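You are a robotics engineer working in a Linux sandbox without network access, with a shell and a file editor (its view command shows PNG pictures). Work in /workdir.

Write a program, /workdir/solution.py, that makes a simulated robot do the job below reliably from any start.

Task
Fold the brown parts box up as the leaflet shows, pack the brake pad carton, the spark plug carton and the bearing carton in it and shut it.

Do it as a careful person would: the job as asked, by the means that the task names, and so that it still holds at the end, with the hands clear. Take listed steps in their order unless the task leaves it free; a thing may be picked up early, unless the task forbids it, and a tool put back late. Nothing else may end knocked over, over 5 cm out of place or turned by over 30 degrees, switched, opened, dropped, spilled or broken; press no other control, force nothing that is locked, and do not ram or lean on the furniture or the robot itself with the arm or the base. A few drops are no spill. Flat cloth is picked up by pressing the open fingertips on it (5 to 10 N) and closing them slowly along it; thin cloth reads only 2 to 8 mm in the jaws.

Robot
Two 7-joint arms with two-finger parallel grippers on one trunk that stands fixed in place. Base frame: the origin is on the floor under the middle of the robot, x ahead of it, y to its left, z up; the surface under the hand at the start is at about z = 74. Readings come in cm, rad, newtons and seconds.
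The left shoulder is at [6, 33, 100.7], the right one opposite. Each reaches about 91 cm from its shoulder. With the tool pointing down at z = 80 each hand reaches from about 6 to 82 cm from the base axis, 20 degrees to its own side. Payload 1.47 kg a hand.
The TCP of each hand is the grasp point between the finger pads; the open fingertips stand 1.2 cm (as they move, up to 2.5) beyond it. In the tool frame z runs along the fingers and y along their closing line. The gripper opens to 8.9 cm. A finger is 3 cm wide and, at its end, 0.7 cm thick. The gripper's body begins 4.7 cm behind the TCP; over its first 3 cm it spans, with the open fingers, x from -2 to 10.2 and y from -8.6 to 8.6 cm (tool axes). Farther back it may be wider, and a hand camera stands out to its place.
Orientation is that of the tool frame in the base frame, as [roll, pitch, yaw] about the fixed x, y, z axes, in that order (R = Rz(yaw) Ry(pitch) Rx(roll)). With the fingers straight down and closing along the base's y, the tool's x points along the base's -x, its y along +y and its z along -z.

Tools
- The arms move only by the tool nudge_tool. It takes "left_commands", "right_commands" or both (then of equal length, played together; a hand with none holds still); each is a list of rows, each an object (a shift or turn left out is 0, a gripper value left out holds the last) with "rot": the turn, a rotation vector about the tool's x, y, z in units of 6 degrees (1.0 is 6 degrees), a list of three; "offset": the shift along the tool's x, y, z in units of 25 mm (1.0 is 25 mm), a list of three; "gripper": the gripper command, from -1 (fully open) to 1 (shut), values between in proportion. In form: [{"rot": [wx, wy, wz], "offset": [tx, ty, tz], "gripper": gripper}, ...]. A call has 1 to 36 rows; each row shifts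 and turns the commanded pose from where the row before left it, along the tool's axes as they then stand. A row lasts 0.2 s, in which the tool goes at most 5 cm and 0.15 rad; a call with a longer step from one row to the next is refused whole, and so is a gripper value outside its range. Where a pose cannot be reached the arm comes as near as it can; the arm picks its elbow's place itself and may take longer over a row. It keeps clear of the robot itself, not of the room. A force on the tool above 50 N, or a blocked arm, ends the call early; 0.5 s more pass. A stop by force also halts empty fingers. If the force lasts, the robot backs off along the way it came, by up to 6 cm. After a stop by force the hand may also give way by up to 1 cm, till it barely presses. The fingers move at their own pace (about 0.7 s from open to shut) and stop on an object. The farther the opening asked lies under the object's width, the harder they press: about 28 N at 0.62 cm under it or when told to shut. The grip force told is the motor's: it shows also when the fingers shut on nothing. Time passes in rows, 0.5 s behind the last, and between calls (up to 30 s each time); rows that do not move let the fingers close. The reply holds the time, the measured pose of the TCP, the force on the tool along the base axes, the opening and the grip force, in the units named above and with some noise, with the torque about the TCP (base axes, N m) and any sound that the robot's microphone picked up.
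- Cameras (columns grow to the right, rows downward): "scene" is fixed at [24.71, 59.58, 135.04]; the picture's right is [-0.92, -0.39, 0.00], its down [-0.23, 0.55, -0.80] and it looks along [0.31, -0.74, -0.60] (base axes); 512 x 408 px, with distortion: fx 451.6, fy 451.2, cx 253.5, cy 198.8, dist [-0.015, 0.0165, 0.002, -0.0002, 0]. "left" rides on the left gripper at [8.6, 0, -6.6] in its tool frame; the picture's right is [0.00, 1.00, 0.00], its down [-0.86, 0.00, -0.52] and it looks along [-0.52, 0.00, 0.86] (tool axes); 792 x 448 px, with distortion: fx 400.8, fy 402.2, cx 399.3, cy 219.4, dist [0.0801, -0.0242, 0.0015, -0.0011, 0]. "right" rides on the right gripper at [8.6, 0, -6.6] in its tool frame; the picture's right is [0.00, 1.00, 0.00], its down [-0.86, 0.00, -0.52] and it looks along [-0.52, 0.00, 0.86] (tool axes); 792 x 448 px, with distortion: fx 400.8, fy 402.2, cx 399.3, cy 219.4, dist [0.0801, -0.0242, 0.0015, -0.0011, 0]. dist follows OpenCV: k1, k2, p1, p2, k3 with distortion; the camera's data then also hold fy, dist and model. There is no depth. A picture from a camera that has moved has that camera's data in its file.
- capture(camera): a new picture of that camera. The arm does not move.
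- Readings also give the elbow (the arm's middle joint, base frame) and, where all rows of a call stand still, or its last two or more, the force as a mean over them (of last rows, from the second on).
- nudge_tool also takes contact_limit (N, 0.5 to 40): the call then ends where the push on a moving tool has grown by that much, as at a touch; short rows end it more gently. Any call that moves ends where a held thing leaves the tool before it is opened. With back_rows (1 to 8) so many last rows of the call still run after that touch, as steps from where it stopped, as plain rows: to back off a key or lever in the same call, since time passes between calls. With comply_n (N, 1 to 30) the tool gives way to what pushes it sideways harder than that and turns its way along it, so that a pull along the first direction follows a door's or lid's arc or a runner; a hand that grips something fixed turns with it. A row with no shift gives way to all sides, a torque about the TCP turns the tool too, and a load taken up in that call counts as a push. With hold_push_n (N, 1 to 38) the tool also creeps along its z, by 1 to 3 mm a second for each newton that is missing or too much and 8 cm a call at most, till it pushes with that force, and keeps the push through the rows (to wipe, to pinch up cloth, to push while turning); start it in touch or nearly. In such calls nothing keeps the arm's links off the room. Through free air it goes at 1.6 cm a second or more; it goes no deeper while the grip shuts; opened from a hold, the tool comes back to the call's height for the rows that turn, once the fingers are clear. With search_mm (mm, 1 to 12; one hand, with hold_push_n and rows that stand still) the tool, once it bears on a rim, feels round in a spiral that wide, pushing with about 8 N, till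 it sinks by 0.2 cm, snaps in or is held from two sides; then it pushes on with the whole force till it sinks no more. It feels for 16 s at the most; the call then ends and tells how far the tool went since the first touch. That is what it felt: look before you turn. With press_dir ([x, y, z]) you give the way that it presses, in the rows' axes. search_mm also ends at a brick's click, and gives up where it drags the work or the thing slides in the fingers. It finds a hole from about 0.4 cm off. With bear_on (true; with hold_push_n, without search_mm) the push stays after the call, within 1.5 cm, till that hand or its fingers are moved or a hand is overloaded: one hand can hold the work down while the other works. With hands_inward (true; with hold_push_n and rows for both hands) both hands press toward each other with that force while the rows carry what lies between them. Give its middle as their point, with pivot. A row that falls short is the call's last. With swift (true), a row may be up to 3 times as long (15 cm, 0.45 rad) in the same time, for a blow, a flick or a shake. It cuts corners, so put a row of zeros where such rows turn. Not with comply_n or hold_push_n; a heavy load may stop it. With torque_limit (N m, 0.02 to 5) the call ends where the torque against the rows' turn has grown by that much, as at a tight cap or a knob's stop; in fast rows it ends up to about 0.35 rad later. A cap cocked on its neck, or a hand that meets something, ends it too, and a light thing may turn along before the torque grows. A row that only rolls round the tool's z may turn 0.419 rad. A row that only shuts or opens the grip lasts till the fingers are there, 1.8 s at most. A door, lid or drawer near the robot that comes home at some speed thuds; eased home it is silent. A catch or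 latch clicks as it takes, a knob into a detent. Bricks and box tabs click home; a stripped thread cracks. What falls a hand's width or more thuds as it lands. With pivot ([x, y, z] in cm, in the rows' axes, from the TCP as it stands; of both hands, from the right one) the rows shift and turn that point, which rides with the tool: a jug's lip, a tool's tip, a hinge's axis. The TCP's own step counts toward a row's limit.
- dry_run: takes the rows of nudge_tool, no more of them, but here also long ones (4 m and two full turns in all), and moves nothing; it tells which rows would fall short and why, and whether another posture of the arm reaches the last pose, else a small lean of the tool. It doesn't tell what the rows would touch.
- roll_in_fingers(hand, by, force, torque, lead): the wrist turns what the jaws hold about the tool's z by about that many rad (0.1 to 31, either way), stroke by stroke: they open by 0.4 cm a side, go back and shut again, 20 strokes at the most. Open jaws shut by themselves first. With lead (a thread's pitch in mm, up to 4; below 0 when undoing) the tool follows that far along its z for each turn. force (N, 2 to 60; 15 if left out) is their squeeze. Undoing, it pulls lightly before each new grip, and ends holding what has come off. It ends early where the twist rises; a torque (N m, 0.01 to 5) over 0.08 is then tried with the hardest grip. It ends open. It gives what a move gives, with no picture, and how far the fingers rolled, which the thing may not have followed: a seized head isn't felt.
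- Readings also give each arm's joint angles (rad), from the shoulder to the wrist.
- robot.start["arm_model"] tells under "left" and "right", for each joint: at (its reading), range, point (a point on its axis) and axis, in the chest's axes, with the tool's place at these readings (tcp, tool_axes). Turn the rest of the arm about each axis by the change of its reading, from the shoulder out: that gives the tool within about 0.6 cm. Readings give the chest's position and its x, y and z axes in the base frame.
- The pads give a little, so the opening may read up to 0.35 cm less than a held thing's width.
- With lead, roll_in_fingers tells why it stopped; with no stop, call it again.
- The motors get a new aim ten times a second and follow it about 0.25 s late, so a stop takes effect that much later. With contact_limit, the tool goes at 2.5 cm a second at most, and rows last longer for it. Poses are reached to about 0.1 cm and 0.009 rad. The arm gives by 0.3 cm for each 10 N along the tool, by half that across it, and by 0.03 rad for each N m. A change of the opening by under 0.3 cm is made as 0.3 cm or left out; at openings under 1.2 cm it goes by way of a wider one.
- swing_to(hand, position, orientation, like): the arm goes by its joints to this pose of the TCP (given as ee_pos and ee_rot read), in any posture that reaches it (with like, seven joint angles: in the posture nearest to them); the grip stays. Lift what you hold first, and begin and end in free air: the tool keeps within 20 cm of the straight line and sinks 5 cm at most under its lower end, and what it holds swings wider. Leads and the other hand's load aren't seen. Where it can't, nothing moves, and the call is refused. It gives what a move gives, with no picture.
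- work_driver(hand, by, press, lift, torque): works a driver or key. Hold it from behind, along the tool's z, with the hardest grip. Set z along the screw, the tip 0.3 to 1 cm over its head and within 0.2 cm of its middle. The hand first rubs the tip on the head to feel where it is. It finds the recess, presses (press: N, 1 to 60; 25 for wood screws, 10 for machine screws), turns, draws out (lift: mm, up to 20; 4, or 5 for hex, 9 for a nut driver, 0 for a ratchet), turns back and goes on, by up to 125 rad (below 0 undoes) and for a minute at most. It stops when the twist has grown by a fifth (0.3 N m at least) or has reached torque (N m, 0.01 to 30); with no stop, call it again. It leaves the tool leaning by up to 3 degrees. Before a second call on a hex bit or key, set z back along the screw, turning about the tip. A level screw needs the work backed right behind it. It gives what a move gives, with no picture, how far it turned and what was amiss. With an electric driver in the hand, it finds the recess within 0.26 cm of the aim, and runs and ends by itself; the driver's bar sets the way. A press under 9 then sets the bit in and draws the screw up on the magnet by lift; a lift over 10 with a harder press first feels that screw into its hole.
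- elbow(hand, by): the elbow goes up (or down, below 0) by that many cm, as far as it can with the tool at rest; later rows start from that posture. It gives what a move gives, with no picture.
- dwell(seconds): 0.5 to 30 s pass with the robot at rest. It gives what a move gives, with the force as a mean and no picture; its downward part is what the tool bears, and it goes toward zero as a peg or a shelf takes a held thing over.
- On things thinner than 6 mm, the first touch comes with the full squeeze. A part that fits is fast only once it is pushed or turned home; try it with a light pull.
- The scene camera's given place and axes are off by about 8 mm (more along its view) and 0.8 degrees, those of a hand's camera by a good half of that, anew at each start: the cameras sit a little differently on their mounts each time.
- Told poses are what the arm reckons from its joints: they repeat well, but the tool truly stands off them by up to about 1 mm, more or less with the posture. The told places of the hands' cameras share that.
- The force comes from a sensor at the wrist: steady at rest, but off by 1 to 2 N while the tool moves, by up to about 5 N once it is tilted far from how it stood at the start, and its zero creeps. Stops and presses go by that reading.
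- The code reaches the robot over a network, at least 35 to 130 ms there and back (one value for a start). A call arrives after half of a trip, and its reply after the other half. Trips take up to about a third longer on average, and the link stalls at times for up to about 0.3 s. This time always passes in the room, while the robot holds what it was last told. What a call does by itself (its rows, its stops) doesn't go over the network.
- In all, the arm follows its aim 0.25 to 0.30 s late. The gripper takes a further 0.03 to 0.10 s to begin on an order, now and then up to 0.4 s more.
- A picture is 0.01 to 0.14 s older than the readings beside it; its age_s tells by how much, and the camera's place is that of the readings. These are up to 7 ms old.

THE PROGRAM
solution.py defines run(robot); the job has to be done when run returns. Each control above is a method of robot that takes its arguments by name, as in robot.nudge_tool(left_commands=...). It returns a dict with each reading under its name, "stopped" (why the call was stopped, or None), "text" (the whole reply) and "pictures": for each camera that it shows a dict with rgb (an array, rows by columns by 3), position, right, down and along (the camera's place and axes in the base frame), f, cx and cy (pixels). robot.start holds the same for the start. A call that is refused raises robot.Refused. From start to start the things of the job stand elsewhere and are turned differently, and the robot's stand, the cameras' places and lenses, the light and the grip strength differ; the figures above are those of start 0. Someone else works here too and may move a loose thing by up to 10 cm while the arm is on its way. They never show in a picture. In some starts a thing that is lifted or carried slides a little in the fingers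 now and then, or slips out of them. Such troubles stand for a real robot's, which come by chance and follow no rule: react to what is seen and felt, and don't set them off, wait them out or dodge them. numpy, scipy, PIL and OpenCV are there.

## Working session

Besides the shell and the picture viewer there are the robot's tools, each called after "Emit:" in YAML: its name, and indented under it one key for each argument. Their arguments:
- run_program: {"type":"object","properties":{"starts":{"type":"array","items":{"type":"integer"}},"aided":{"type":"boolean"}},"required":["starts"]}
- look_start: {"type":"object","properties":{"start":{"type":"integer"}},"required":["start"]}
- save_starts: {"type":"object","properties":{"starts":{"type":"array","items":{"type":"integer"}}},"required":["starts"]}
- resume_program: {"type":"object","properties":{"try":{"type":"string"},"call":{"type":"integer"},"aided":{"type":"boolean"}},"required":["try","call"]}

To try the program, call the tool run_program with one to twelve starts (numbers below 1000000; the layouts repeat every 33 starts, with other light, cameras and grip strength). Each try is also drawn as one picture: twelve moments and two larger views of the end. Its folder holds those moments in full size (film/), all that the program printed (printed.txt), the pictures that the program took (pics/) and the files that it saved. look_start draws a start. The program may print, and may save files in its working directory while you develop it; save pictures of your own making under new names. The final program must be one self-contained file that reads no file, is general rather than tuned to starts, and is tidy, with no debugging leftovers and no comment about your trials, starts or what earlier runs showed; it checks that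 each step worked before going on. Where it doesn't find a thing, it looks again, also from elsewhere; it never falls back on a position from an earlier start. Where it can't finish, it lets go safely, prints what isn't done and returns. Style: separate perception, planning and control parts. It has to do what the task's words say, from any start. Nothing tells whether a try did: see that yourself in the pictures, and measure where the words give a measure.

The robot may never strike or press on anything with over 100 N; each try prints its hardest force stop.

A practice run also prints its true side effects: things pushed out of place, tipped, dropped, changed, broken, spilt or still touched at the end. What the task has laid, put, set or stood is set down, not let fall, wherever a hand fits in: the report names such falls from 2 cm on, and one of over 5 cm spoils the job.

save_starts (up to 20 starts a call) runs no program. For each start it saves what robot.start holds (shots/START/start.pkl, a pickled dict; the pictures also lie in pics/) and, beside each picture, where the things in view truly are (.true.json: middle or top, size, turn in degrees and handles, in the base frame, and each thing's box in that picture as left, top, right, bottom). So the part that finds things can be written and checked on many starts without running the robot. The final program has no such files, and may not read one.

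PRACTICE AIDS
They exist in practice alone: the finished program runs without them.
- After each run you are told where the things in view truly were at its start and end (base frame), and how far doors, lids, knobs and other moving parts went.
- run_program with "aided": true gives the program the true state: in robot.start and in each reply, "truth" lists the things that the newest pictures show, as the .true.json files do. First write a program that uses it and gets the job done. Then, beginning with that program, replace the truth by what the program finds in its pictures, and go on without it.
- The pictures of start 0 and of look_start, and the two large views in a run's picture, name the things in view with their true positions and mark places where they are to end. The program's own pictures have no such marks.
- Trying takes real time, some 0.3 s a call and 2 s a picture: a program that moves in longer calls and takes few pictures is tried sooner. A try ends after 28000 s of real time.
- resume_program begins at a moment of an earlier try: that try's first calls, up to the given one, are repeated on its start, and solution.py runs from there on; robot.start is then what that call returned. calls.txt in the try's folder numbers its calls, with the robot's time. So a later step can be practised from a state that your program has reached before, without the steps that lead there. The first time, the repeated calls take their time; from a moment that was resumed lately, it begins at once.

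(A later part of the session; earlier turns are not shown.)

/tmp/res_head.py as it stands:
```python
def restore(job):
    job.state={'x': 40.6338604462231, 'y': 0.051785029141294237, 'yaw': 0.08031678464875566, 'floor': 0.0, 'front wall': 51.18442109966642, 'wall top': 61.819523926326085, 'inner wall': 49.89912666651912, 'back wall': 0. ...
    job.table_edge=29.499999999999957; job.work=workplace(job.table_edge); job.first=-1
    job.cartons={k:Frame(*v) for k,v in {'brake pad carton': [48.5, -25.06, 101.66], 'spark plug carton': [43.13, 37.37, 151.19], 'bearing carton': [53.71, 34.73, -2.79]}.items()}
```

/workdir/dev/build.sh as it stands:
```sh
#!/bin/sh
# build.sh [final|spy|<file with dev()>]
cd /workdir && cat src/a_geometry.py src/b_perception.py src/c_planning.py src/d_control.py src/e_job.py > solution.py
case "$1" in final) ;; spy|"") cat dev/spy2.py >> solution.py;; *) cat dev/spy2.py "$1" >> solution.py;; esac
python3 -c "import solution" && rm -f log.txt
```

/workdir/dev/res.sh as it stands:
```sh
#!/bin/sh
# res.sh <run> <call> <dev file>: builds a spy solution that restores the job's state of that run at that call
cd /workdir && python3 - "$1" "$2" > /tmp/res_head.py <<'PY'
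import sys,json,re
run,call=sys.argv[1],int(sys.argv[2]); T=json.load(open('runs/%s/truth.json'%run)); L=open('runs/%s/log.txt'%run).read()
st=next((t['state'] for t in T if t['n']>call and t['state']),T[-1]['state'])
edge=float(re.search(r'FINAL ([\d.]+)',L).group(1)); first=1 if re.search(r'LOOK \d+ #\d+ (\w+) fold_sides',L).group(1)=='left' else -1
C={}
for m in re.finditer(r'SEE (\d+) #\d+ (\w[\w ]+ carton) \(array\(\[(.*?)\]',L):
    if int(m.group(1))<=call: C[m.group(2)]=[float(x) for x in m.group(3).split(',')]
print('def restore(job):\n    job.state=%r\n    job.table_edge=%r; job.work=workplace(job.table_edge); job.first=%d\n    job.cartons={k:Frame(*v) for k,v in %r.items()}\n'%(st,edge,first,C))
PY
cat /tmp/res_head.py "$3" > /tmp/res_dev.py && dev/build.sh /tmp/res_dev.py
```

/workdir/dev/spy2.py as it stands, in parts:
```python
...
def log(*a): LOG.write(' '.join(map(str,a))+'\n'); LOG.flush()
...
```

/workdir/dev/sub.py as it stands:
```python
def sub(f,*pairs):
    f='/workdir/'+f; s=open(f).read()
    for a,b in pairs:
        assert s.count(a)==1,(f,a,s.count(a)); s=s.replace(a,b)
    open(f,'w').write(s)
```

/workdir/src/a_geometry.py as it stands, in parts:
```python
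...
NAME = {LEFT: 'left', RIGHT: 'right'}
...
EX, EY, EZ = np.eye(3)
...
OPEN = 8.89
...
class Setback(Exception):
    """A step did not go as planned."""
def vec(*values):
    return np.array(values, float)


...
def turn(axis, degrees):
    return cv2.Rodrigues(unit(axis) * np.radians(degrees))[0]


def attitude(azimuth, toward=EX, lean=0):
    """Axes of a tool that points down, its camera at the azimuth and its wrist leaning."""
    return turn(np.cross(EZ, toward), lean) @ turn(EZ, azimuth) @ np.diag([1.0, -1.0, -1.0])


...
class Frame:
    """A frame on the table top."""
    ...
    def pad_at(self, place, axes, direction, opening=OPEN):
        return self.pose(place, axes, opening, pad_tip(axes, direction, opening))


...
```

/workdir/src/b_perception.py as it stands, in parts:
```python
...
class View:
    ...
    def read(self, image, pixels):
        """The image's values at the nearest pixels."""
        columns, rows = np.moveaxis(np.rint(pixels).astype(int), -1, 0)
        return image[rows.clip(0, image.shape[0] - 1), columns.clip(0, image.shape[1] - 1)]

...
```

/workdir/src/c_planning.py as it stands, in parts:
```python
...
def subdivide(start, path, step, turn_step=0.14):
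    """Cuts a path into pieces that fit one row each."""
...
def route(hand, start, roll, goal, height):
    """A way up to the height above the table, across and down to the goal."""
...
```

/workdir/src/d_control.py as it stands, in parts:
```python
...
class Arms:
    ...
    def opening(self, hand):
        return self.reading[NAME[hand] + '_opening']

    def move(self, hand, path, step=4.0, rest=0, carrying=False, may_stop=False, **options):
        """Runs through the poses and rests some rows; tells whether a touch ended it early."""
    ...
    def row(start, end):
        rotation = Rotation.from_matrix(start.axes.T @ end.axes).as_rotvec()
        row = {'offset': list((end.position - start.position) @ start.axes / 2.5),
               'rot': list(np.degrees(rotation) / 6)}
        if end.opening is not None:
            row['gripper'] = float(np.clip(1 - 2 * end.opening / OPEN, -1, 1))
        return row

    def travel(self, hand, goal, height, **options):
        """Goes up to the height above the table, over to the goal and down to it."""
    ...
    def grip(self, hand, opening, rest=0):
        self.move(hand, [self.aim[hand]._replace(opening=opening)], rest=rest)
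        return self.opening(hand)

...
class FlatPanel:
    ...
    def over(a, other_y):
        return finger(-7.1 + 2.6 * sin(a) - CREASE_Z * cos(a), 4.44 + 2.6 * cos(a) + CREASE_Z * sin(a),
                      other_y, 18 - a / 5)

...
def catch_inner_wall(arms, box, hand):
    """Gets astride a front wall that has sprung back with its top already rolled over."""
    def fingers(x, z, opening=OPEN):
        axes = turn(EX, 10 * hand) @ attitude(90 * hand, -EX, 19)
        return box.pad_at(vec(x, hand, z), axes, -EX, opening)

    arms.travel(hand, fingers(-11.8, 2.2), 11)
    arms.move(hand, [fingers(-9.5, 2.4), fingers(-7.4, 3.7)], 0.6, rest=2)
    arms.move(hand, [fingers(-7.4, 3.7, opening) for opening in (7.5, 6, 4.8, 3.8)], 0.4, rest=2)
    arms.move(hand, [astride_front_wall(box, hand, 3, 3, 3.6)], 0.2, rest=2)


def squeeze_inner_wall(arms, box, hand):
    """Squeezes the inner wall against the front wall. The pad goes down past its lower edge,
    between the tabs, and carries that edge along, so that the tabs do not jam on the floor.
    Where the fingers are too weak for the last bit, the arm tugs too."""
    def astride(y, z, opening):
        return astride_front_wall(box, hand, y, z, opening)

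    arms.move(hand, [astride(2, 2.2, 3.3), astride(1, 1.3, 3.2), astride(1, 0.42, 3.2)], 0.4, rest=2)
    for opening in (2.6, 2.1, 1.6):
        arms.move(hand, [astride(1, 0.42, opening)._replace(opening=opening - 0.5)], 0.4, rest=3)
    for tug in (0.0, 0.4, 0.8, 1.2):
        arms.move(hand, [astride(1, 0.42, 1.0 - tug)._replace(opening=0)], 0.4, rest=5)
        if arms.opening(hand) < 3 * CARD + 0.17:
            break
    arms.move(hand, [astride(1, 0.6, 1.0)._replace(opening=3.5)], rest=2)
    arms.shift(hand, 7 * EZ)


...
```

```bash
cd /workdir; cat > /tmp/p.py <<'EOF'
exec(open('dev/sub.py').read())
sub('src/d_control.py',('''    """Gets astride a front wall that has sprung back with its top already rolled over."""
    def fingers(x, z, opening=OPEN):
        axes = turn(EX, 10 * hand) @ attitude(90 * hand, -EX, 19)
        return box.pad_at(vec(x, hand, z), axes, -EX, opening)

    arms.travel(hand, fingers(-11.8, 2.2), 11)
    arms.move(hand, [fingers(-9.5, 2.4), fingers(-7.4, 3.7)], 0.6, rest=2)
    arms.move(hand, [fingers(-7.4, 3.7, opening) for opening in (7.5, 6, 4.8, 3.8)], 0.4, rest=2)
''','''    """Gets astride a front wall that has sprung back with its top already rolled over. The
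    outer finger stands it up, and the hand leans so that the inner finger shuts above it."""
    def fingers(x, z, lean, opening=OPEN):
        return box.pad_at(vec(x, 3 * hand, z), attitude(90 * hand, -EX, lean), -EX, opening)

    arms.travel(hand, fingers(-12.3, 1.6, 0), 11)
    arms.move(hand, [fingers(-10.8, 1.8, 4), fingers(-9.3, 2.9, 10), fingers(-7.4, 3.9, 16)], 0.6, rest=2)
    arms.move(hand, [fingers(-7.4, 3.9, 16, opening) for opening in (7.5, 6, 4.8, 3.8)], 0.4, rest=2)
'''),('''    for tug in (0.0, 0.4, 0.8, 1.2):
''','''    if arms.opening(hand) > 3.0:
        arms.grip(hand, 6.0)
        raise Setback('the inner wall does not bend down')
    for tug in (0.0, 0.4, 0.8, 1.2):
'''))
EOF
python3 /tmp/p.py
cat > /tmp/d.py <<'EOF'
def dev(job,S):
    restore(job); arms=job.arms; hand=-job.first
    def dry():
        for dx in (0,-1.8):
            box=Frame(job.box.x+dx,job.box.y,job.box.yaw)
            f=lambda x,z,l,o=OPEN: box.pad_at(vec(x,3*hand,z),attitude(90*hand,-EX,l),-EX,o)
            way=route(hand,arms.aim[hand],np.degrees(arms.reading[NAME[hand]+'_joint angles'][-1]),f(-12.3,1.6,0),11)+[f(-10.8,1.8,4),f(-9.3,2.9,10),f(-7.4,3.9,16),f(-7.4,3.9,16,6),f(-7.4,3.9,16,3.8)]
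            todo=subdivide(arms.aim[hand],way,4.)
            log('DRY',dx,len(todo),S.r.dry_run(**{NAME[hand]+'_commands':[arms.row(a,b) for a,b in zip([arms.aim[hand]]+todo,todo)]})['text'][:300].replace('\n',' '))
    return [('dry',dry),('lock',job.lock_front)]
EOF
dev/res.sh 040_start34 122 /tmp/d.py
```

```text
(no output)
```

Emit:
resume_program:
  try: "040_start34"
  call: 122
  aided: true

```text
start 34: the program ran to its end; ended at 374 s after 25 calls; force stops 0; side effects: none; picture: runs/043_start34/film.png
truly, at the start (base frame, cm): brown parts box middle [48.6, 14.8, 74.1], turned -102.0 degrees; brake pad carton middle [49.0, -22.0, 75.3], turned -78.0 degrees; brown parts box inside top [48.8, 14.8, 74.3], turned -102.0 degrees; spark plug carton middle [43.0, 37.4, 75.2], turned 152.0 degrees; bearing carton middle [53.6, 34.8, 75.0], turned -93.0 degrees; brown parts box right side middle [46.2, 3.8, 74.1], turned to 0.0 degrees (shut 90.0, open 0.0); brown parts box right back ear middle [55.2, 1.8, 74.1], turned to 0.0 degrees (shut 90.0, open 0.0); brown parts box right front ear middle [36.9, 5.8, 74.1], turned to -0.0 degrees (shut 90.0, open 0.0); brown parts box left front ear middle [41.8, 27.9, 74.1], turned to -0.0 degrees (shut 90.0, open 0.0); brown parts box right lid wing middle [64.4, 0.8, 74.1], turned to 0.0 degrees (shut 90.0, open 0.0); brown parts box back wall middle [57.7, 12.8, 74.1], turned to -0.0 degrees (shut 90.0, open 0.0); brown parts box left side middle [51.1, 25.9, 74.1], turned to 0.0 degrees (shut 90.0, open 0.0); brown parts box front wall middle [39.5, 16.8, 74.1], turned to -0.0 degrees (shut 90.0, open 0.0); brown parts box wall top middle [37.1, 17.3, 74.1], turned to -0.0 degrees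 (shut 90.0, open 0.0); brown parts box inner wall middle [34.7, 17.9, 74.1], turned to 0.0 degrees (shut 90.0, open 0.0); brown parts box lid middle [66.3, 10.9, 74.1], turned to 0.0 degrees (shut 90.0, open 0.0)
truly, at the end (base frame, cm): brown parts box middle [40.7, 0.0, 74.2], turned -90.0 degrees; brake pad carton middle [48.5, -25.1, 75.3], turned -78.0 degrees; brown parts box inside top [40.9, 0.0, 74.3], turned -90.0 degrees; spark plug carton middle [43.0, 37.4, 75.2], turned 152.0 degrees; bearing carton middle [53.6, 34.8, 75.0], turned -93.0 degrees; brown parts box right side middle [40.7, -9.1, 76.3], turned to 89.9 degrees (shut 90.0, open 0.0); brown parts box left side middle [40.8, 9.2, 76.3], turned to 88.7 degrees (shut 90.0, open 0.0); brown parts box left back ear middle [47.5, 6.7, 76.3], turned to 92.7 degrees (shut 90.0, open 0.0); brown parts box right back ear middle [47.4, -6.7, 76.3], turned to 92.9 degrees (shut 90.0, open 0.0); brown parts box right front ear middle [33.9, -6.4, 76.3], turned to 89.5 degrees (shut 90.0, open 0.0); brown parts box left front ear middle [33.9, 6.5, 76.4], turned to 89.5 degrees (shut 90.0, open 0.0); brown parts box wall top middle [33.9, 0.0, 78.5], turned to 82.1 degrees (shut 90.0, open 0.0); brown parts box inner wall middle [34.3, 0.0, 76.4], turned to 96.9 degrees (shut 90.0, open 0.0); brown parts box left lid wing middle [59.2, 10.3, 74.2], turned to 0.2 degrees (shut 90.0, open 0.0); brown parts box back wall middle [50.1, 0.0, 74.2], turned to -0.0 degrees (shut 90.0, open 0.0); brown parts box right lid wing middle [59.1, -10.4, 74.2], turned to 1.2 degrees (shut 90.0, open 0.0)
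truly, parts that move: brown parts box right side turns from 90 (shut) to 0 (open) degrees: 0 at the start, 0 to 91.2 on the way, 89.9 at the end; brown parts box right back ear turns from 90 (shut) to 0 (open) degrees: 0 at the start, 0 to 93 on the way, 92.9 at the end; brown parts box right front ear turns from 90 (shut) to 0 (open) degrees: -0 at the start, -0 to 90 on the way, 89.5 at the end; brown parts box left front ear turns from 90 (shut) to 0 (open) degrees: -0 at the start, -0 to 94.2 on the way, 89.5 at the end; brown parts box right lid wing turns from 90 (shut) to 0 (open) degrees: 0 at the start, 0 to 1.2 on the way, 1.2 at the end; brown parts box back wall turns from 90 (shut) to 0 (open) degrees: -0 at the start, -0.2 to 0.3 on the way, -0 at the end; brown parts box left side turns from 90 (shut) to 0 (open) degrees: 0 at the start, 0 to 88.7 on the way, 88.7 at the end; brown parts box front wall turns from 90 (shut) to 0 (open) degrees: -0 at the start, -0 to 90.6 on the way, 89.4 at the end
```

```bash
cd /workdir; cut -c1-260 runs/043_start34/log.txt | sed 's/  */ /g' | head -40
```

```text
== dry 0
DRY 0 13 every row is in reach
DRY -1.8 14 every row is in reach
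== lock 1
LOOK 1 #0 left lock_front [40.7 0.01 -0.01] err [ 0.01 -0.04 -0.23] sup 0.69 {}
 2 334.4 r travel<pinch_side<lock [ 1.5 -9.21 3.98] F [-0. 0.3 -0.2] op 4.99 0.1 q [-92 -22 127 135 31 36 11] 
 3 335.8 r grip<pinch_side<lock [ 1.5 -9.21 3.98] F [-0. 0.3 -0.1] op 0.29 18.8 q [-92 -22 127 135 31 36 11] 
LOOK 4 #1 left lock_front [40.72 -0.03 -0.43] err [-0.03 -0. -0.25] sup 0.71 {}
 5 338.6 l travel<catch_inner_wall<lock [-7.8 2.95 2.79] F [-0.4 0.4 0.4] op 8.83 0.1 q [-98 -12 147 143 14 27 127] 
 6 341.8 l catch_inner_wall<lock<lock_front [-3.52 3.03 6.22] F [-3. -0. -0.3] op 8.88 0.5 q [-82 -9 129 146 -15 19 151] 
 7 344.8 l catch_inner_wall<lock<lock_front [-6.25 3. 6.76] F [-1.7 -0.5 -0.6] op 3.79 0.8 q [-75 -4 124 148 -25 21 161] 
 8 347.4 l catch_inner_wall<lock<lock_front [-5.6 3. 5.45] F [-1.2 0.4 0.5] op 3.64 0.8 q [-92 -11 139 139 14 33 126] 
 9 350.6 l squeeze_inner_wall<lock<lock_front [-5.8 0.98 2.92] F [-1.9 0.2 2.3] op 3.04 2.2 q [-93 -18 142 136 21 31 122] 
 10 352.0 l squeeze_inner_wall<lock<lock_front [-6.13 0.98 2.92] F [-1.4 0.6 0.1] op 2.21 2.7 q [-92 -18 142 137 21 31 122] 
 11 353.4 l squeeze_inner_wall<lock<lock_front [-6.34 1.01 2.94] F [-0.6 -0.1 0.3] op 1.92 6.0 q [-92 -17 142 137 21 30 123] 
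 12 354.8 l squeeze_inner_wall<lock<lock_front [-6.55 0.97 2.97] F [ 1.6 -0.5 0.5] op 1.6 10.6 q [-92 -17 142 137 21 31 123] 
 13 356.6 l squeeze_inner_wall<lock<lock_front [-6.86 0.99 2.94] F [ 1.1 -0.8 0.2] op 0.92 13.1 q [-91 -17 142 138 21 30 123] 
 14 357.8 l squeeze_inner_wall<lock<lock_front [-6.88 1.03 3.13] F [-0.2 0.1 0.1] op 3.44 0.0 q [-91 -17 141 138 21 30 124] 
 15 359.4 l shift<squeeze_inner_wall<lock [-6.86 1.04 10.18] F [-0.6 -0.1 0.2] op 3.44 0.1 q [-86 -3 135 137 4 41 136] 
 16 360.9 l travel<press_wall_top<lock [-6.66 2.99 9.95] F [-0.4 -0. 0.2] op 0.0 17.9 q [-86 -1 133 140 1 40 136] 
 17 362.5 l press_wall_top<lock<lock_front [-6.62 3.04 7.77] F [-0.4 0.3 0.5] op 0.0 17.8 q [-86 -5 133 140 7 36 131] 
 18 364.7 l press_wall_top<lock<lock_front [-6.5 2.99 7.07] F [-1.3 4.9 13.1] op 0.0 15.8 q [-86 -7 133 140 9 35 129] ['heard: click, click']
 19 366.1 l press_wall_top<lock<lock_front [-6.62 3.03 9.97] F [-0.2 0.2 0.5] op 0.0 17.4 q [-83 -1 130 140 1 40 135] 
 20 367.3 r grip<lock<lock_front [ 1.52 -9.13 3.95] F [ 0.4 0. -0.1] op 4.0 0.0 q [-92 -22 127 135 32 36 11] 
 21 369.7 l travel<stand_by<check [ 4.11 14. 22.08] F [-0.3 0.5 0.1] op 8.88 0.1 q [-95 11 124 125 -11 63 124] 
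 22 373.9 r travel<look<check [ 3.92 -13.95 22. ] F [ 0.4 -0.2 -0.1] op 8.83 0.1 q [-94 14 124 126 -13 62 127] 
LOOK 23 #2 right lock_front [40.69 0.05 -0.46] err [-0.05 0.04 -0.35] sup 0.55 {front wall: (91, 89), wall top: (81, 82), inner wall: (97, 97), Lfront ear: (77, 90), Rfront ear: (77, 90)}
FINAL 29.499999999999957 {x: np.float64(40.7), y: np.float64(0.0), yaw: np.float64(-0.1), floor: 0.0, front wall: 89.4, wall top: 82.1, inner wall: 96.9, back wall: -0.0, lid: 0.0, flap: 0.0, Lside: 88.7, Lfront ear: 89.5, Lback ear: 92.7, Lwing: 0.2, Rside: 8
```

```bash
cd /workdir; dev/build.sh spy
```

```text
(no output)
```

Emit:
run_program:
  starts: [41,43,46,48,49,50,51,52]
  aided: true

```text
start 41: the program ran to its end; ended at 643 s after 248 calls; force stops 0; side effects: none; picture: runs/044_start41/film.png
truly, at the start (base frame, cm): brown parts box middle [56.1, 3.0, 74.1], turned -81.0 degrees; brake pad carton middle [55.1, -26.0, 75.3], turned 98.0 degrees; brown parts box inside top [56.2, 3.0, 74.3], turned -81.0 degrees; spark plug carton middle [47.2, 21.8, 75.2], turned -174.0 degrees; bearing carton middle [57.2, 25.4, 75.0], turned -85.0 degrees; brown parts box right front ear middle [48.3, -9.6, 74.1], turned to -0.0 degrees (shut 90.0, open 0.0); brown parts box left front ear middle [45.0, 12.8, 74.1], turned to -0.0 degrees (shut 90.0, open 0.0); brown parts box right side middle [57.7, -8.2, 74.1], turned to 0.0 degrees (shut 90.0, open 0.0); brown parts box inner wall middle [42.0, 0.9, 74.1], turned to 0.0 degrees (shut 90.0, open 0.0); brown parts box wall top middle [44.4, 1.2, 74.1], turned to -0.0 degrees (shut 90.0, open 0.0); brown parts box left side middle [54.4, 14.2, 74.1], turned to 0.0 degrees (shut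 90.0, open 0.0); brown parts box front wall middle [46.8, 1.6, 74.1], turned to -0.0 degrees (shut 90.0, open 0.0); brown parts box left back ear middle [63.5, 15.5, 74.1], turned to 0.0 degrees (shut 90.0, open 0.0); brown parts box right back ear middle [66.9, -6.8, 74.1], turned to 0.0 degrees (shut 90.0, open 0.0); brown parts box back wall middle [65.3, 4.4, 74.1], turned to -0.0 degrees (shut 90.0, open 0.0)
truly, at the end (base frame, cm): brown parts box middle [43.6, -0.1, 74.1], turned -91.0 degrees; brown parts box right lid wing middle [43.9, -8.8, 76.8], turned to 89.7 degrees (shut 90.0, open 0.0); brown parts box left lid wing middle [44.3, 8.7, 76.8], turned to 88.6 degrees (shut 90.0, open 0.0); brown parts box right side middle [43.4, -9.2, 76.3], turned to 89.7 degrees (shut 90.0, open 0.0); brown parts box left side middle [43.9, 9.1, 76.3], turned to 89.6 degrees (shut 90.0, open 0.0); brown parts box lid middle [44.4, -0.1, 78.4], turned to 93.2 degrees (shut 90.0, open 0.0); brown parts box back wall middle [50.9, -0.2, 76.3], turned to 87.1 degrees (shut 90.0, open 0.0); brown parts box wall top middle [36.8, 0.1, 78.5], turned to 81.1 degrees (shut 90.0, open 0.0); brown parts box lid flap middle [37.6, 0.1, 76.6], turned to 86.3 degrees (shut 90.0, open 0.0); brown parts box inner wall middle [37.2, 0.1, 76.4], turned to 97.8 degrees (shut 90.0, open 0.0); brown parts box front wall middle [36.5, 0.1, 76.3], turned to 89.4 degrees (shut 90.0, open 0.0)
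truly, parts that move: brown parts box right front ear turns from 90 (shut) to 0 (open) degrees: -0 at the start, -56.8 to 149.1 on the way, 89.5 at the end; brown parts box left front ear turns from 90 (shut) to 0 (open) degrees: -0 at the start, -49.2 to 149.5 on the way, 89.5 at the end; brown parts box right side turns from 90 (shut) to 0 (open) degrees: 0 at the start, 0 to 155.1 on the way, 89.7 at the end; brown parts box inner wall turns from 90 (shut) to 0 (open) degrees: 0 at the start, 0 to 108.2 on the way, 97.8 at the end; brown parts box wall top turns from 90 (shut) to 0 (open) degrees: -0 at the start, -0 to 98.5 on the way, 81.1 at the end; brown parts box left side turns from 90 (shut) to 0 (open) degrees: 0 at the start, 0 to 152.8 on the way, 89.6 at the end; brown parts box front wall turns from 90 (shut) to 0 (open) degrees: -0 at the start, -0 to 90.6 on the way, 89.4 at the end; brown parts box left back ear turns from 90 (shut) to 0 (open) degrees: 0 at the start, -49.2 to 172.1 on the way, 90 at the end

start 43: the program ran to its end; ended at 708 s after 290 calls; force stops 0; side effects: none; picture: runs/044_start43/film.png
truly, at the start (base frame, cm): brown parts box middle [55.4, -9.1, 74.1], turned -97.0 degrees; brake pad carton middle [57.2, -33.4, 75.3], turned -47.0 degrees; brown parts box inside top [55.5, -9.1, 74.3], turned -97.0 degrees; spark plug carton middle [54.4, 12.8, 75.2], turned 114.0 degrees; bearing carton middle [61.8, 19.2, 75.0], turned -80.0 degrees; brown parts box right side middle [54.1, -20.4, 74.1], turned to 0.0 degrees (shut 90.0, open 0.0); brown parts box right back ear middle [63.3, -21.4, 74.1], turned to 0.0 degrees (shut 90.0, open 0.0); brown parts box right front ear middle [44.6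, -19.3, 74.1], turned to -0.0 degrees (shut 90.0, open 0.0); brown parts box left front ear middle [47.2, 3.2, 74.1], turned to -0.0 degrees (shut 90.0, open 0.0); brown parts box right lid wing middle [72.5, -21.5, 74.1], turned to 0.0 degrees (shut 90.0, open 0.0); brown parts box left side middle [56.6, 2.1, 74.1], turned to 0.0 degrees (shut 90.0, open 0.0); brown parts box back wall middle [64.6, -10.2, 74.1], turned to -0.0 degrees (shut 90.0, open 0.0); brown parts box front wall middle [46.1, -8.1, 74.1], turned to -0.0 degrees (shut 90.0, open 0.0); brown parts box wall top middle [43.6, -7.8, 74.1], turned to -0.0 degrees (shut 90.0, open 0.0); brown parts box inner wall middle [41.2, -7.5, 74.1], turned to -0.0 degrees (shut 90.0, open 0.0); brown parts box lid middle [73.4, -11.2, 74.1], turned to 0.0 degrees (shut 90.0, open 0.0)
truly, at the end (base frame, cm): brown parts box middle [47.4, 0.5, 74.1], turned -88.0 degrees; brown parts box right lid wing middle [48.0, -8.2, 76.8], turned to 90.1 degrees (shut 90.0, open 0.0); brown parts box left lid wing middle [47.5, 9.2, 76.8], turned to 87.3 degrees (shut 90.0, open 0.0); brown parts box right side middle [47.7, -8.7, 76.3], turned to 89.8 degrees (shut 90.0, open 0.0); brown parts box left side middle [47.1, 9.6, 76.3], turned to 89.1 degrees (shut 90.0, open 0.0); brown parts box right back ear middle [54.3, -6.0, 76.3], turned to 91.8 degrees (shut 90.0, open 0.0); brown parts box left back ear middle [54.0, 7.4, 76.3], turned to 90.5 degrees (shut 90.0, open 0.0); brown parts box lid middle [48.0, 0.5, 78.4], turned to 92.0 degrees (shut 90.0, open 0.0); brown parts box back wall middle [54.6, 0.7, 76.3], turned to 88.3 degrees (shut 90.0, open 0.0); brown parts box wall top middle [40.5, 0.2, 78.5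], turned to 81.1 degrees (shut 90.0, open 0.0); brown parts box lid flap middle [41.3, 0.3, 76.6], turned to 87.8 degrees (shut 90.0, open 0.0); brown parts box inner wall middle [40.9, 0.3, 76.4], turned to 97.9 degrees (shut 90.0, open 0.0); brown parts box front wall middle [40.2, 0.2, 76.3], turned to 89.4 degrees (shut 90.0, open 0.0)
truly, parts that move: brown parts box right side turns from 90 (shut) to 0 (open) degrees: 0 at the start, 0 to 151.6 on the way, 89.8 at the end; brown parts box right back ear turns from 90 (shut) to 0 (open) degrees: 0 at the start, -44.8 to 172.1 on the way, 91.8 at the end; brown parts box right front ear turns from 90 (shut) to 0 (open) degrees: -0 at the start, -44.9 to 149 on the way, 89.5 at the end; brown parts box left front ear turns from 90 (shut) to 0 (open) degrees: -0 at the start, -48.6 to 149 on the way, 89.5 at the end; brown parts box right lid wing turns from 90 (shut) to 0 (open) degrees: 0 at the start, 0 to 167.9 on the way, 90.1 at the end; brown parts box left side turns from 90 (shut) to 0 (open) degrees: 0 at the start, 0 to 152.7 on the way, 89.1 at the end; brown parts box back wall turns from 90 (shut) to 0 (open) degrees: -0 at the start, -0.2 to 90.7 on the way, 88.3 at the end; brown parts box front wall turns from 90 (shut) to 0 (open) degrees: -0 at the start, -0 to 90.7 on the way, 89.4 at the end

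start 46: the program ran to its end; ended at 686 s after 277 calls; force stops 0; side effects: none; picture: runs/044_start46/film.png
truly, at the start (base frame, cm): brown parts box middle [51.0, -12.4, 74.1], turned -118.0 degrees; brake pad carton middle [45.5, -38.4, 75.3], turned 22.0 degrees; brown parts box inside top [51.1, -12.4, 74.3], turned -118.0 degrees; spark plug carton middle [43.0, 22.3, 75.2], turned 52.0 degrees; bearing carton middle [53.1, 17.4, 75.0], turned -90.0 degrees; brown parts box right back ear middle [53.8, -26.7, 74.1], turned to 0.0 degrees (shut 90.0, open 0.0); brown parts box right lid wing middle [62.4, -30.1, 74.1], turned to 0.0 degrees (shut 90.0, open 0.0); brown parts box right side middle [45.6, -22.4, 74.1], turned to 0.0 degrees (shut 90.0, open 0.0); brown parts box back wall middle [59.2, -16.7, 74.1], turned to -0.0 degrees (shut 90.0, open 0.0); brown parts box lid middle [67.0, -20.9, 74.1], turned to 0.0 degrees (shut 90.0, open 0.0); brown parts box lid flap middle [74.3, -24.8, 74.1], turned to 0.0 degrees (shut 90.0, open 0.0); brown parts box left front ear middle [47.9, 2.1, 74.1], turned to -0.0 degrees (shut 90.0, open 0.0); brown parts box left lid wing middle [72.1, -11.9, 74.1], turned to 0.0 degrees (shut 90.0, open 0.0); brown parts box left back ear middle [64.4, -6.8, 74.1], turned to 0.0 degrees (shut 90.0, open 0.0); brown parts box inner wall middle [38.4, -5.7, 74.1], turned to 0.0 degrees (shut 90.0, open 0.0); brown parts box left side middle [56.3, -2.4, 74.1], turned to 0.0 degrees (shut 90.0, open 0.0)
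truly, at the end (base frame, cm): brown parts box middle [40.7, -0.7, 74.1], turned -85.0 degrees; brown parts box right lid wing middle [41.8, -9.3, 76.9], turned to 90.4 degrees (shut 90.0, open 0.0); brown parts box right side middle [41.5, -9.8, 76.3], turned to 90.1 degrees (shut 90.0, open 0.0); brown parts box left lid wing middle [40.4, 8.0, 76.9], turned to 90.0 degrees (shut 90.0, open 0.0); brown parts box left side middle [39.9, 8.4, 76.3], turned to 89.5 degrees (shut 90.0, open 0.0); brown parts box lid middle [41.4, -0.6, 78.5], turned to 92.7 degrees (shut 90.0, open 0.0); brown parts box back wall middle [47.9, -0.1, 76.3], turned to 87.0 degrees (shut 90.0, open 0.0); brown parts box wall top middle [33.8, -1.3, 78.5], turned to 81.8 degrees (shut 90.0, open 0.0); brown parts box lid flap middle [34.7, -1.2, 76.8], turned to 86.7 degrees (shut 90.0, open 0.0); brown parts box inner wall middle [34.2, -1.2, 76.4], turned to 97.1 degrees (shut 90.0, open 0.0); brown parts box front wall middle [33.5, -1.3, 76.3], turned to 89.4 degrees (shut 90.0, open 0.0)
truly, parts that move: brown parts box right back ear turns from 90 (shut) to 0 (open) degrees: 0 at the start, -67.3 to 172.1 on the way, 89.3 at the end; brown parts box right lid wing turns from 90 (shut) to 0 (open) degrees: 0 at the start, 0 to 168.2 on the way, 90.4 at the end; brown parts box right side turns from 90 (shut) to 0 (open) degrees: 0 at the start, 0 to 158.2 on the way, 90.1 at the end; brown parts box back wall turns from 90 (shut) to 0 (open) degrees: -0 at the start, -0.2 to 90.7 on the way, 87 at the end; brown parts box lid turns from 90 (shut) to 0 (open) degrees: 0 at the start, -0.2 to 92.7 on the way, 92.7 at the end; brown parts box lid flap turns from 90 (shut) to 0 (open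) degrees: 0 at the start, 0 to 119 on the way, 86.7 at the end; brown parts box left front ear turns from 90 (shut) to 0 (open) degrees: -0 at the start, -49.8 to 149.7 on the way, 89.5 at the end; brown parts box left lid wing turns from 90 (shut) to 0 (open) degrees: 0 at the start, 0 to 167.6 on the way, 90 at the end

start 48: the program ran to its end; ended at 624 s after 240 calls; force stops 0; side effects: none; picture: runs/044_start48/film.png
truly, at the start (base frame, cm): brown parts box middle [49.9, 2.0, 74.1], turned -121.0 degrees; brake pad carton middle [47.4, -33.1, 75.3], turned 147.0 degrees; brown parts box inside top [50.0, 1.9, 74.3], turned -121.0 degrees; spark plug carton middle [43.1, 24.5, 75.2], turned 42.0 degrees; bearing carton middle [52.5, 23.4, 75.0], turned -100.0 degrees; brown parts box right side middle [44.1, -7.8, 74.1], turned to 0.0 degrees (shut 90.0, open 0.0); brown parts box right back ear middle [52.1, -12.5, 74.1], turned to 0.0 degrees (shut 90.0, open 0.0); brown parts box left front ear middle [47.5, 16.5, 74.1], turned to -0.0 degrees (shut 90.0, open 0.0); brown parts box right front ear middle [35.9, -2.9, 74.1], turned to -0.0 degrees (shut 90.0, open 0.0); brown parts box inner wall middle [37.6, 9.3, 74.1], turned to 0.0 degrees (shut 90.0, open 0.0); brown parts box wall top middle [39.7, 8.0, 74.1], turned to -0.0 degrees (shut 90.0, open 0.0); brown parts box right lid wing middle [60.4, -16.3, 74.1], turned to 0.0 degrees (shut 90.0, open 0.0); brown parts box left side middle [55.7, 11.7, 74.1], turned to 0.0 degrees (shut 90.0, open 0.0); brown parts box front wall middle [41.9, 6.7, 74.1], turned to -0.0 degrees (shut 90.0, open 0.0); brown parts box back wall middle [57.9, -2.8, 74.1], turned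 to -0.0 degrees (shut 90.0, open 0.0); brown parts box lid middle [65.5, -7.3, 74.1], turned to 0.0 degrees (shut 90.0, open 0.0)
truly, at the end (base frame, cm): brown parts box right lid wing middle [40.9, -8.1, 76.8], turned to 89.7 degrees (shut 90.0, open 0.0); brown parts box left lid wing middle [40.6, 9.4, 76.8], turned to 89.4 degrees (shut 90.0, open 0.0); brown parts box right side middle [40.5, -8.5, 76.3], turned to 89.6 degrees (shut 90.0, open 0.0); brown parts box left side middle [40.2, 9.8, 76.3], turned to 90.2 degrees (shut 90.0, open 0.0); brown parts box lid middle [41.0, 0.6, 78.4], turned to 93.2 degrees (shut 90.0, open 0.0); brown parts box back wall middle [47.6, 0.7, 76.3], turned to 87.1 degrees (shut 90.0, open 0.0); brown parts box wall top middle [33.5, 0.5, 78.5], turned to 81.5 degrees (shut 90.0, open 0.0); brown parts box lid flap middle [34.3, 0.5, 76.7], turned to 86.3 degrees (shut 90.0, open 0.0); brown parts box inner wall middle [33.9, 0.5, 76.4], turned to 97.5 degrees (shut 90.0, open 0.0); brown parts box front wall middle [33.1, 0.5, 76.3], turned to 89.4 degrees (shut 90.0, open 0.0)
truly, parts that move: brown parts box right side turns from 90 (shut) to 0 (open) degrees: 0 at the start, 0 to 157.2 on the way, 89.6 at the end; brown parts box right back ear turns from 90 (shut) to 0 (open) degrees: 0 at the start, -64.1 to 172.1 on the way, 90 at the end; brown parts box left front ear turns from 90 (shut) to 0 (open) degrees: -0 at the start, -54.9 to 149.6 on the way, 89.6 at the end; brown parts box right front ear turns from 90 (shut) to 0 (open) degrees: -0 at the start, -64.1 to 148.1 on the way, 89.5 at the end; brown parts box inner wall turns from 90 (shut) to 0 (open) degrees: 0 at the start, 0 to 109.5 on the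 way, 97.5 at the end; brown parts box wall top turns from 90 (shut) to 0 (open) degrees: -0 at the start, -0 to 98.4 on the way, 81.5 at the end; brown parts box right lid wing turns from 90 (shut) to 0 (open) degrees: 0 at the start, 0 to 166.9 on the way, 89.7 at the end; brown parts box left side turns from 90 (shut) to 0 (open) degrees: 0 at the start, 0 to 154.5 on the way, 90.2 at the end

start 49: the program ran to its end; ended at 681 s after 282 calls; force stops 0; side effects: none; picture: runs/044_start49/film.png
truly, at the start (base frame, cm): brown parts box middle [51.1, 2.2, 74.1], turned -116.0 degrees; brake pad carton middle [50.6, -22.8, 75.3], turned -62.0 degrees; brown parts box inside top [51.3, 2.1, 74.3], turned -116.0 degrees; spark plug carton middle [48.7, 27.2, 75.2], turned -34.0 degrees; bearing carton middle [57.8, 28.4, 75.0], turned -89.0 degrees; brown parts box left front ear middle [47.6, 16.5, 74.1], turned to -0.0 degrees (shut 90.0, open 0.0); brown parts box right front ear middle [37.6, -3.7, 74.1], turned to -0.0 degrees (shut 90.0, open 0.0); brown parts box right side middle [46.1, -8.0, 74.1], turned to 0.0 degrees (shut 90.0, open 0.0); brown parts box inner wall middle [38.3, 8.5, 74.1], turned to 0.0 degrees (shut 90.0, open 0.0); brown parts box wall top middle [40.5, 7.4, 74.1], turned to -0.0 degrees (shut 90.0, open 0.0); brown parts box left side middle [56.1, 12.3, 74.1], turned to 0.0 degrees (shut 90.0, open 0.0); brown parts box front wall middle [42.8, 6.3, 74.1], turned to -0.0 degrees (shut 90.0, open 0.0); brown parts box right back ear middle [54.4, -12.1, 74.1], turned to 0.0 degrees (shut 90.0, open 0.0); brown parts box back wall middle [59.5, -2.0, 74.1], turned to -0.0 degrees (shut 90.0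, open 0.0); brown parts box left back ear middle [64.4, 8.2, 74.1], turned to 0.0 degrees (shut 90.0, open 0.0); brown parts box right lid wing middle [63.0, -15.2, 74.1], turned to 0.0 degrees (shut 90.0, open 0.0)
truly, at the end (base frame, cm): brown parts box middle [43.8, 0.3, 74.1], turned -89.0 degrees; brown parts box right lid wing middle [44.4, -8.4, 76.8], turned to 88.4 degrees (shut 90.0, open 0.0); brown parts box left lid wing middle [44.1, 9.1, 76.8], turned to 87.4 degrees (shut 90.0, open 0.0); brown parts box right side middle [43.9, -8.8, 76.3], turned to 90.0 degrees (shut 90.0, open 0.0); brown parts box left side middle [43.7, 9.5, 76.3], turned to 89.5 degrees (shut 90.0, open 0.0); brown parts box lid middle [44.5, 0.3, 78.4], turned to 93.2 degrees (shut 90.0, open 0.0); brown parts box back wall middle [51.1, 0.4, 76.3], turned to 87.1 degrees (shut 90.0, open 0.0); brown parts box wall top middle [36.9, 0.2, 78.5], turned to 81.6 degrees (shut 90.0, open 0.0); brown parts box lid flap middle [37.8, 0.3, 76.6], turned to 86.3 degrees (shut 90.0, open 0.0); brown parts box inner wall middle [37.3, 0.2, 76.4], turned to 97.4 degrees (shut 90.0, open 0.0); brown parts box front wall middle [36.6, 0.2, 76.3], turned to 89.4 degrees (shut 90.0, open 0.0)
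truly, parts that move: brown parts box left front ear turns from 90 (shut) to 0 (open) degrees: -0 at the start, -58.8 to 149.3 on the way, 89.5 at the end; brown parts box right front ear turns from 90 (shut) to 0 (open) degrees: -0 at the start, -69.7 to 148.5 on the way, 89.5 at the end; brown parts box right side turns from 90 (shut) to 0 (open) degrees: 0 at the start, 0 to 158.7 on the way, 90 at the end; brown parts box inner wall turns from 90 (shut) to 0 (open) degrees: 0 at the start, 0 to 108.7 on the way, 97.4 at the end; brown parts box wall top turns from 90 (shut) to 0 (open) degrees: -0 at the start, -0 to 98.4 on the way, 81.6 at the end; brown parts box left side turns from 90 (shut) to 0 (open) degrees: 0 at the start, 0 to 155.6 on the way, 89.5 at the end; brown parts box front wall turns from 90 (shut) to 0 (open) degrees: -0 at the start, -0 to 90.7 on the way, 89.4 at the end; brown parts box right back ear turns from 90 (shut) to 0 (open) degrees: 0 at the start, -69.7 to 172.1 on the way, 90.1 at the end
Setback: it slipped out of the left hand.
Setback: it slipped out of the left hand.

start 50: the program ran to its end; ended at 776 s after 320 calls; force stops 0; side effects: none; picture: runs/044_start50/film.png
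truly, at the start (base frame, cm): brown parts box middle [47.6, -5.5, 74.1], turned -112.0 degrees; brake pad carton middle [51.0, -31.0, 75.3], turned -62.0 degrees; brown parts box inside top [47.7, -5.6, 74.3], turned -112.0 degrees; spark plug carton middle [49.9, 14.2, 75.2], turned 3.0 degrees; bearing carton middle [59.2, 17.1, 75.0], turned -98.0 degrees; brown parts box right side middle [43.2, -16.0, 74.1], turned to 0.0 degrees (shut 90.0, open 0.0); brown parts box right back ear middle [51.8, -19.5, 74.1], turned to 0.0 degrees (shut 90.0, open 0.0); brown parts box right front ear middle [34.4, -12.3, 74.1], turned to -0.0 degrees (shut 90.0, open 0.0); brown parts box left front ear middle [43.1, 8.5, 74.1], turned to -0.0 degrees (shut 90.0, open 0.0); brown parts box back wall middle [56.2, -9.1, 74.1], turned to -0.0 degrees (shut 90.0, open 0.0); brown parts box front wall middle [38.9, -2.0, 74.1], turned to -0.0 degrees (shut 90.0, open 0.0); brown parts box right lid wing middle [60.6, -22.1, 74.1], turned to 0.0 degrees (shut 90.0, open 0.0); brown parts box wall top middle [36.6, -1.0, 74.1], turned to -0.0 degrees (shut 90.0, open 0.0); brown parts box inner wall middle [34.4, -0.1, 74.1], turned to -0.0 degrees (shut 90.0, open 0.0); brown parts box left side middle [51.9, 4.9, 74.1], turned to 0.0 degrees (shut 90.0, open 0.0); brown parts box lid middle [64.3, -12.5, 74.1], turned to -0.0 degrees (shut 90.0, open 0.0)
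truly, at the end (base frame, cm): brown parts box middle [44.0, -0.1, 74.1], turned -90.0 degrees; brown parts box left lid wing middle [44.4, 8.7, 76.8], turned to 88.6 degrees (shut 90.0, open 0.0); brown parts box right lid wing middle [44.5, -8.8, 76.8], turned to 88.0 degrees (shut 90.0, open 0.0); brown parts box left side middle [43.9, 9.1, 76.3], turned to 89.8 degrees (shut 90.0, open 0.0); brown parts box right side middle [44.1, -9.2, 76.3], turned to 89.8 degrees (shut 90.0, open 0.0); brown parts box lid middle [44.7, -0.1, 78.4], turned to 93.2 degrees (shut 90.0, open 0.0); brown parts box back wall middle [51.3, 0.0, 76.3], turned to 87.1 degrees (shut 90.0, open 0.0); brown parts box wall top middle [37.1, -0.1, 78.5], turned to 81.1 degrees (shut 90.0, open 0.0); brown parts box lid flap middle [38.0, -0.1, 76.7], turned to 86.3 degrees (shut 90.0, open 0.0); brown parts box inner wall middle [37.5, -0.1, 76.4], turned to 97.8 degrees (shut 90.0, open 0.0); brown parts box front wall middle [36.8, -0.1, 76.3], turned to 89.4 degrees (shut 90.0, open 0.0)
truly, parts that move: brown parts box right side turns from 90 (shut) to 0 (open) degrees: 0 at the start, 0 to 158.5 on the way, 89.8 at the end; brown parts box right back ear turns from 90 (shut) to 0 (open) degrees: 0 at the start, -67.8 to 172.1 on the way, 89.7 at the end; brown parts box right front ear turns from 90 (shut) to 0 (open) degrees: -0 at the start, -67.9 to 149.9 on the way, 89.5 at the end; brown parts box left front ear turns from 90 (shut) to 0 (open) degrees: -0 at the start, -61.2 to 150.1 on the way, 89.5 at the end; brown parts box back wall turns from 90 (shut) to 0 (open) degrees: -0 at the start, -0.5 to 90.7 on the way, 87.1 at the end; brown parts box front wall turns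 from 90 (shut) to 0 (open) degrees: -0 at the start, -0 to 90.6 on the way, 89.4 at the end; brown parts box right lid wing turns from 90 (shut) to 0 (open) degrees: 0 at the start, 0 to 164.1 on the way, 88 at the end; brown parts box wall top turns from 90 (shut) to 0 (open) degrees: -0 at the start, -0 to 98.4 on the way, 81.1 at the end

start 51: the program ran to its end; ended at 647 s after 263 calls; force stops 0; side effects: none; picture: runs/044_start51/film.png
truly, at the start (base frame, cm): brown parts box middle [45.4, -8.1, 74.1], turned -96.0 degrees; brake pad carton middle [49.6, -29.6, 75.3], turned -4.0 degrees; brown parts box inside top [45.5, -8.1, 74.3], turned -96.0 degrees; spark plug carton middle [45.0, 26.0, 75.2], turned 30.0 degrees; bearing carton middle [54.2, 22.3, 75.0], turned -89.0 degrees; brown parts box right side middle [44.1, -19.3, 74.1], turned to 0.0 degrees (shut 90.0, open 0.0); brown parts box right front ear middle [34.7, -18.3, 74.1], turned to -0.0 degrees (shut 90.0, open 0.0); brown parts box right back ear middle [53.3, -20.3, 74.1], turned to 0.0 degrees (shut 90.0, open 0.0); brown parts box front wall middle [36.1, -7.1, 74.1], turned to -0.0 degrees (shut 90.0, open 0.0); brown parts box back wall middle [54.6, -9.1, 74.1], turned to -0.0 degrees (shut 90.0, open 0.0); brown parts box wall top middle [33.6, -6.8, 74.1], turned to -0.0 degrees (shut 90.0, open 0.0); brown parts box inner wall middle [31.2, -6.5, 74.1], turned to -0.0 degrees (shut 90.0, open 0.0); brown parts box left side middle [46.6, 3.2, 74.1], turned to 0.0 degrees (shut 90.0, open 0.0); brown parts box right lid wing middle [62.5, -20.3, 74.1], turned to 0.0 degrees (shut 90.0, open 0.0); brown parts box lid middle [63.4, -10.1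, 74.1], turned to 0.0 degrees (shut 90.0, open 0.0); brown parts box left front ear middle [37.1, 4.2, 74.1], turned to -0.0 degrees (shut 90.0, open 0.0)
truly, at the end (base frame, cm): brown parts box middle [40.5, 0.4, 74.1], turned -90.0 degrees; brown parts box right lid wing middle [40.9, -8.4, 76.8], turned to 88.6 degrees (shut 90.0, open 0.0); brown parts box left lid wing middle [41.0, 9.1, 76.8], turned to 88.6 degrees (shut 90.0, open 0.0); brown parts box right side middle [40.4, -8.8, 76.3], turned to 90.0 degrees (shut 90.0, open 0.0); brown parts box left side middle [40.5, 9.5, 76.3], turned to 89.9 degrees (shut 90.0, open 0.0); brown parts box lid middle [41.2, 0.4, 78.4], turned to 93.3 degrees (shut 90.0, open 0.0); brown parts box back wall middle [47.7, 0.3, 76.3], turned to 87.1 degrees (shut 90.0, open 0.0); brown parts box wall top middle [33.6, 0.4, 78.5], turned to 83.1 degrees (shut 90.0, open 0.0); brown parts box lid flap middle [34.5, 0.4, 76.6], turned to 86.2 degrees (shut 90.0, open 0.0); brown parts box inner wall middle [34.0, 0.4, 76.4], turned to 95.9 degrees (shut 90.0, open 0.0); brown parts box front wall middle [33.3, 0.4, 76.3], turned to 89.3 degrees (shut 90.0, open 0.0)
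truly, parts that move: brown parts box right side turns from 90 (shut) to 0 (open) degrees: 0 at the start, 0 to 157.2 on the way, 90 at the end; brown parts box right front ear turns from 90 (shut) to 0 (open) degrees: -0 at the start, -64.1 to 148.8 on the way, 89.5 at the end; brown parts box right back ear turns from 90 (shut) to 0 (open) degrees: 0 at the start, -64 to 172.1 on the way, 89.9 at the end; brown parts box front wall turns from 90 (shut) to 0 (open) degrees: -0 at the start, -0 to 90.6 on the way, 89.3 at the end; brown parts box back wall turns from 90 (shut) to 0 (open) degrees: -0 at the start, -0.4 to 90.7 on the way, 87.1 at the end; brown parts box wall top turns from 90 (shut) to 0 (open) degrees: -0 at the start, -0 to 98.4 on the way, 83.1 at the end; brown parts box inner wall turns from 90 (shut) to 0 (open) degrees: -0 at the start, -0 to 109.7 on the way, 95.9 at the end; brown parts box left side turns from 90 (shut) to 0 (open) degrees: 0 at the start, 0 to 151.5 on the way, 89.9 at the end

start 52: the program ran to its end; ended at 698 s after 280 calls; force stops 0; side effects: none; picture: runs/044_start52/film.png
truly, at the start (base frame, cm): brown parts box middle [57.1, -6.5, 74.1], turned -99.0 degrees; brake pad carton middle [54.7, -40.7, 75.3], turned 69.0 degrees; brown parts box inside top [57.3, -6.6, 74.3], turned -99.0 degrees; spark plug carton middle [46.6, 11.3, 75.2], turned 176.0 degrees; bearing carton middle [57.3, 14.8, 75.0], turned -103.0 degrees; brown parts box left front ear middle [49.5, 6.2, 74.1], turned to -0.0 degrees (shut 90.0, open 0.0); brown parts box left side middle [59.0, 4.6, 74.1], turned to 0.0 degrees (shut 90.0, open 0.0); brown parts box inner wall middle [43.1, -4.2, 74.1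], turned to 0.0 degrees (shut 90.0, open 0.0); brown parts box wall top middle [45.5, -4.6, 74.1], turned to -0.0 degrees (shut 90.0, open 0.0); brown parts box front wall middle [47.9, -5.0, 74.1], turned to -0.0 degrees (shut 90.0, open 0.0); brown parts box right front ear middle [45.9, -16.1, 74.1], turned to -0.0 degrees (shut 90.0, open 0.0); brown parts box right side middle [55.3, -17.7, 74.1], turned to 0.0 degrees (shut 90.0, open 0.0); brown parts box left back ear middle [68.1, 3.1, 74.1], turned to 0.0 degrees (shut 90.0, open 0.0); brown parts box right back ear middle [64.5, -19.2, 74.1], turned to 0.0 degrees (shut 90.0, open 0.0); brown parts box back wall middle [66.3, -8.0, 74.1], turned to -0.0 degrees (shut 90.0, open 0.0); brown parts box left lid wing middle [77.0, 0.7, 74.1], turned to 0.0 degrees (shut 90.0, open 0.0)
truly, at the end (base frame, cm): brown parts box middle [43.9, 0.1, 74.1], turned -90.0 degrees; brown parts box right lid wing middle [44.4, -8.6, 76.8], turned to 88.8 degrees (shut 90.0, open 0.0); brown parts box left lid wing middle [44.4, 8.9, 76.8], turned to 89.1 degrees (shut 90.0, open 0.0); brown parts box right side middle [43.9, -9.0, 76.3], turned to 89.8 degrees (shut 90.0, open 0.0); brown parts box left side middle [43.9, 9.3, 76.3], turned to 89.6 degrees (shut 90.0, open 0.0); brown parts box lid middle [44.6, 0.1, 78.4], turned to 93.3 degrees (shut 90.0, open 0.0); brown parts box back wall middle [51.2, 0.1, 76.3], turned to 87.1 degrees (shut 90.0, open 0.0); brown parts box wall top middle [37.1, 0.1, 78.5], turned to 82.8 degrees (shut 90.0, open 0.0); brown parts box lid flap middle [37.9, 0.1, 76.6], turned to 86.2 degrees (shut 90.0, open 0.0); brown parts box inner wall middle [37.4, 0.1, 76.4], turned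 to 96.2 degrees (shut 90.0, open 0.0); brown parts box front wall middle [36.7, 0.1, 76.3], turned to 89.3 degrees (shut 90.0, open 0.0)
truly, parts that move: brown parts box left front ear turns from 90 (shut) to 0 (open) degrees: -0 at the start, -45 to 147.9 on the way, 89.5 at the end; brown parts box left side turns from 90 (shut) to 0 (open) degrees: 0 at the start, 0 to 151.7 on the way, 89.6 at the end; brown parts box inner wall turns from 90 (shut) to 0 (open) degrees: 0 at the start, 0 to 108 on the way, 96.2 at the end; brown parts box wall top turns from 90 (shut) to 0 (open) degrees: -0 at the start, -0 to 98.5 on the way, 82.8 at the end; brown parts box front wall turns from 90 (shut) to 0 (open) degrees: -0 at the start, -0 to 90.7 on the way, 89.3 at the end; brown parts box right front ear turns from 90 (shut) to 0 (open) degrees: -0 at the start, -45.1 to 148.9 on the way, 89.5 at the end; brown parts box right side turns from 90 (shut) to 0 (open) degrees: 0 at the start, 0 to 151.6 on the way, 89.8 at the end; brown parts box left back ear turns from 90 (shut) to 0 (open) degrees: 0 at the start, -45 to 172.1 on the way, 89.3 at the end
Setback: it slipped out of the right hand.
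```

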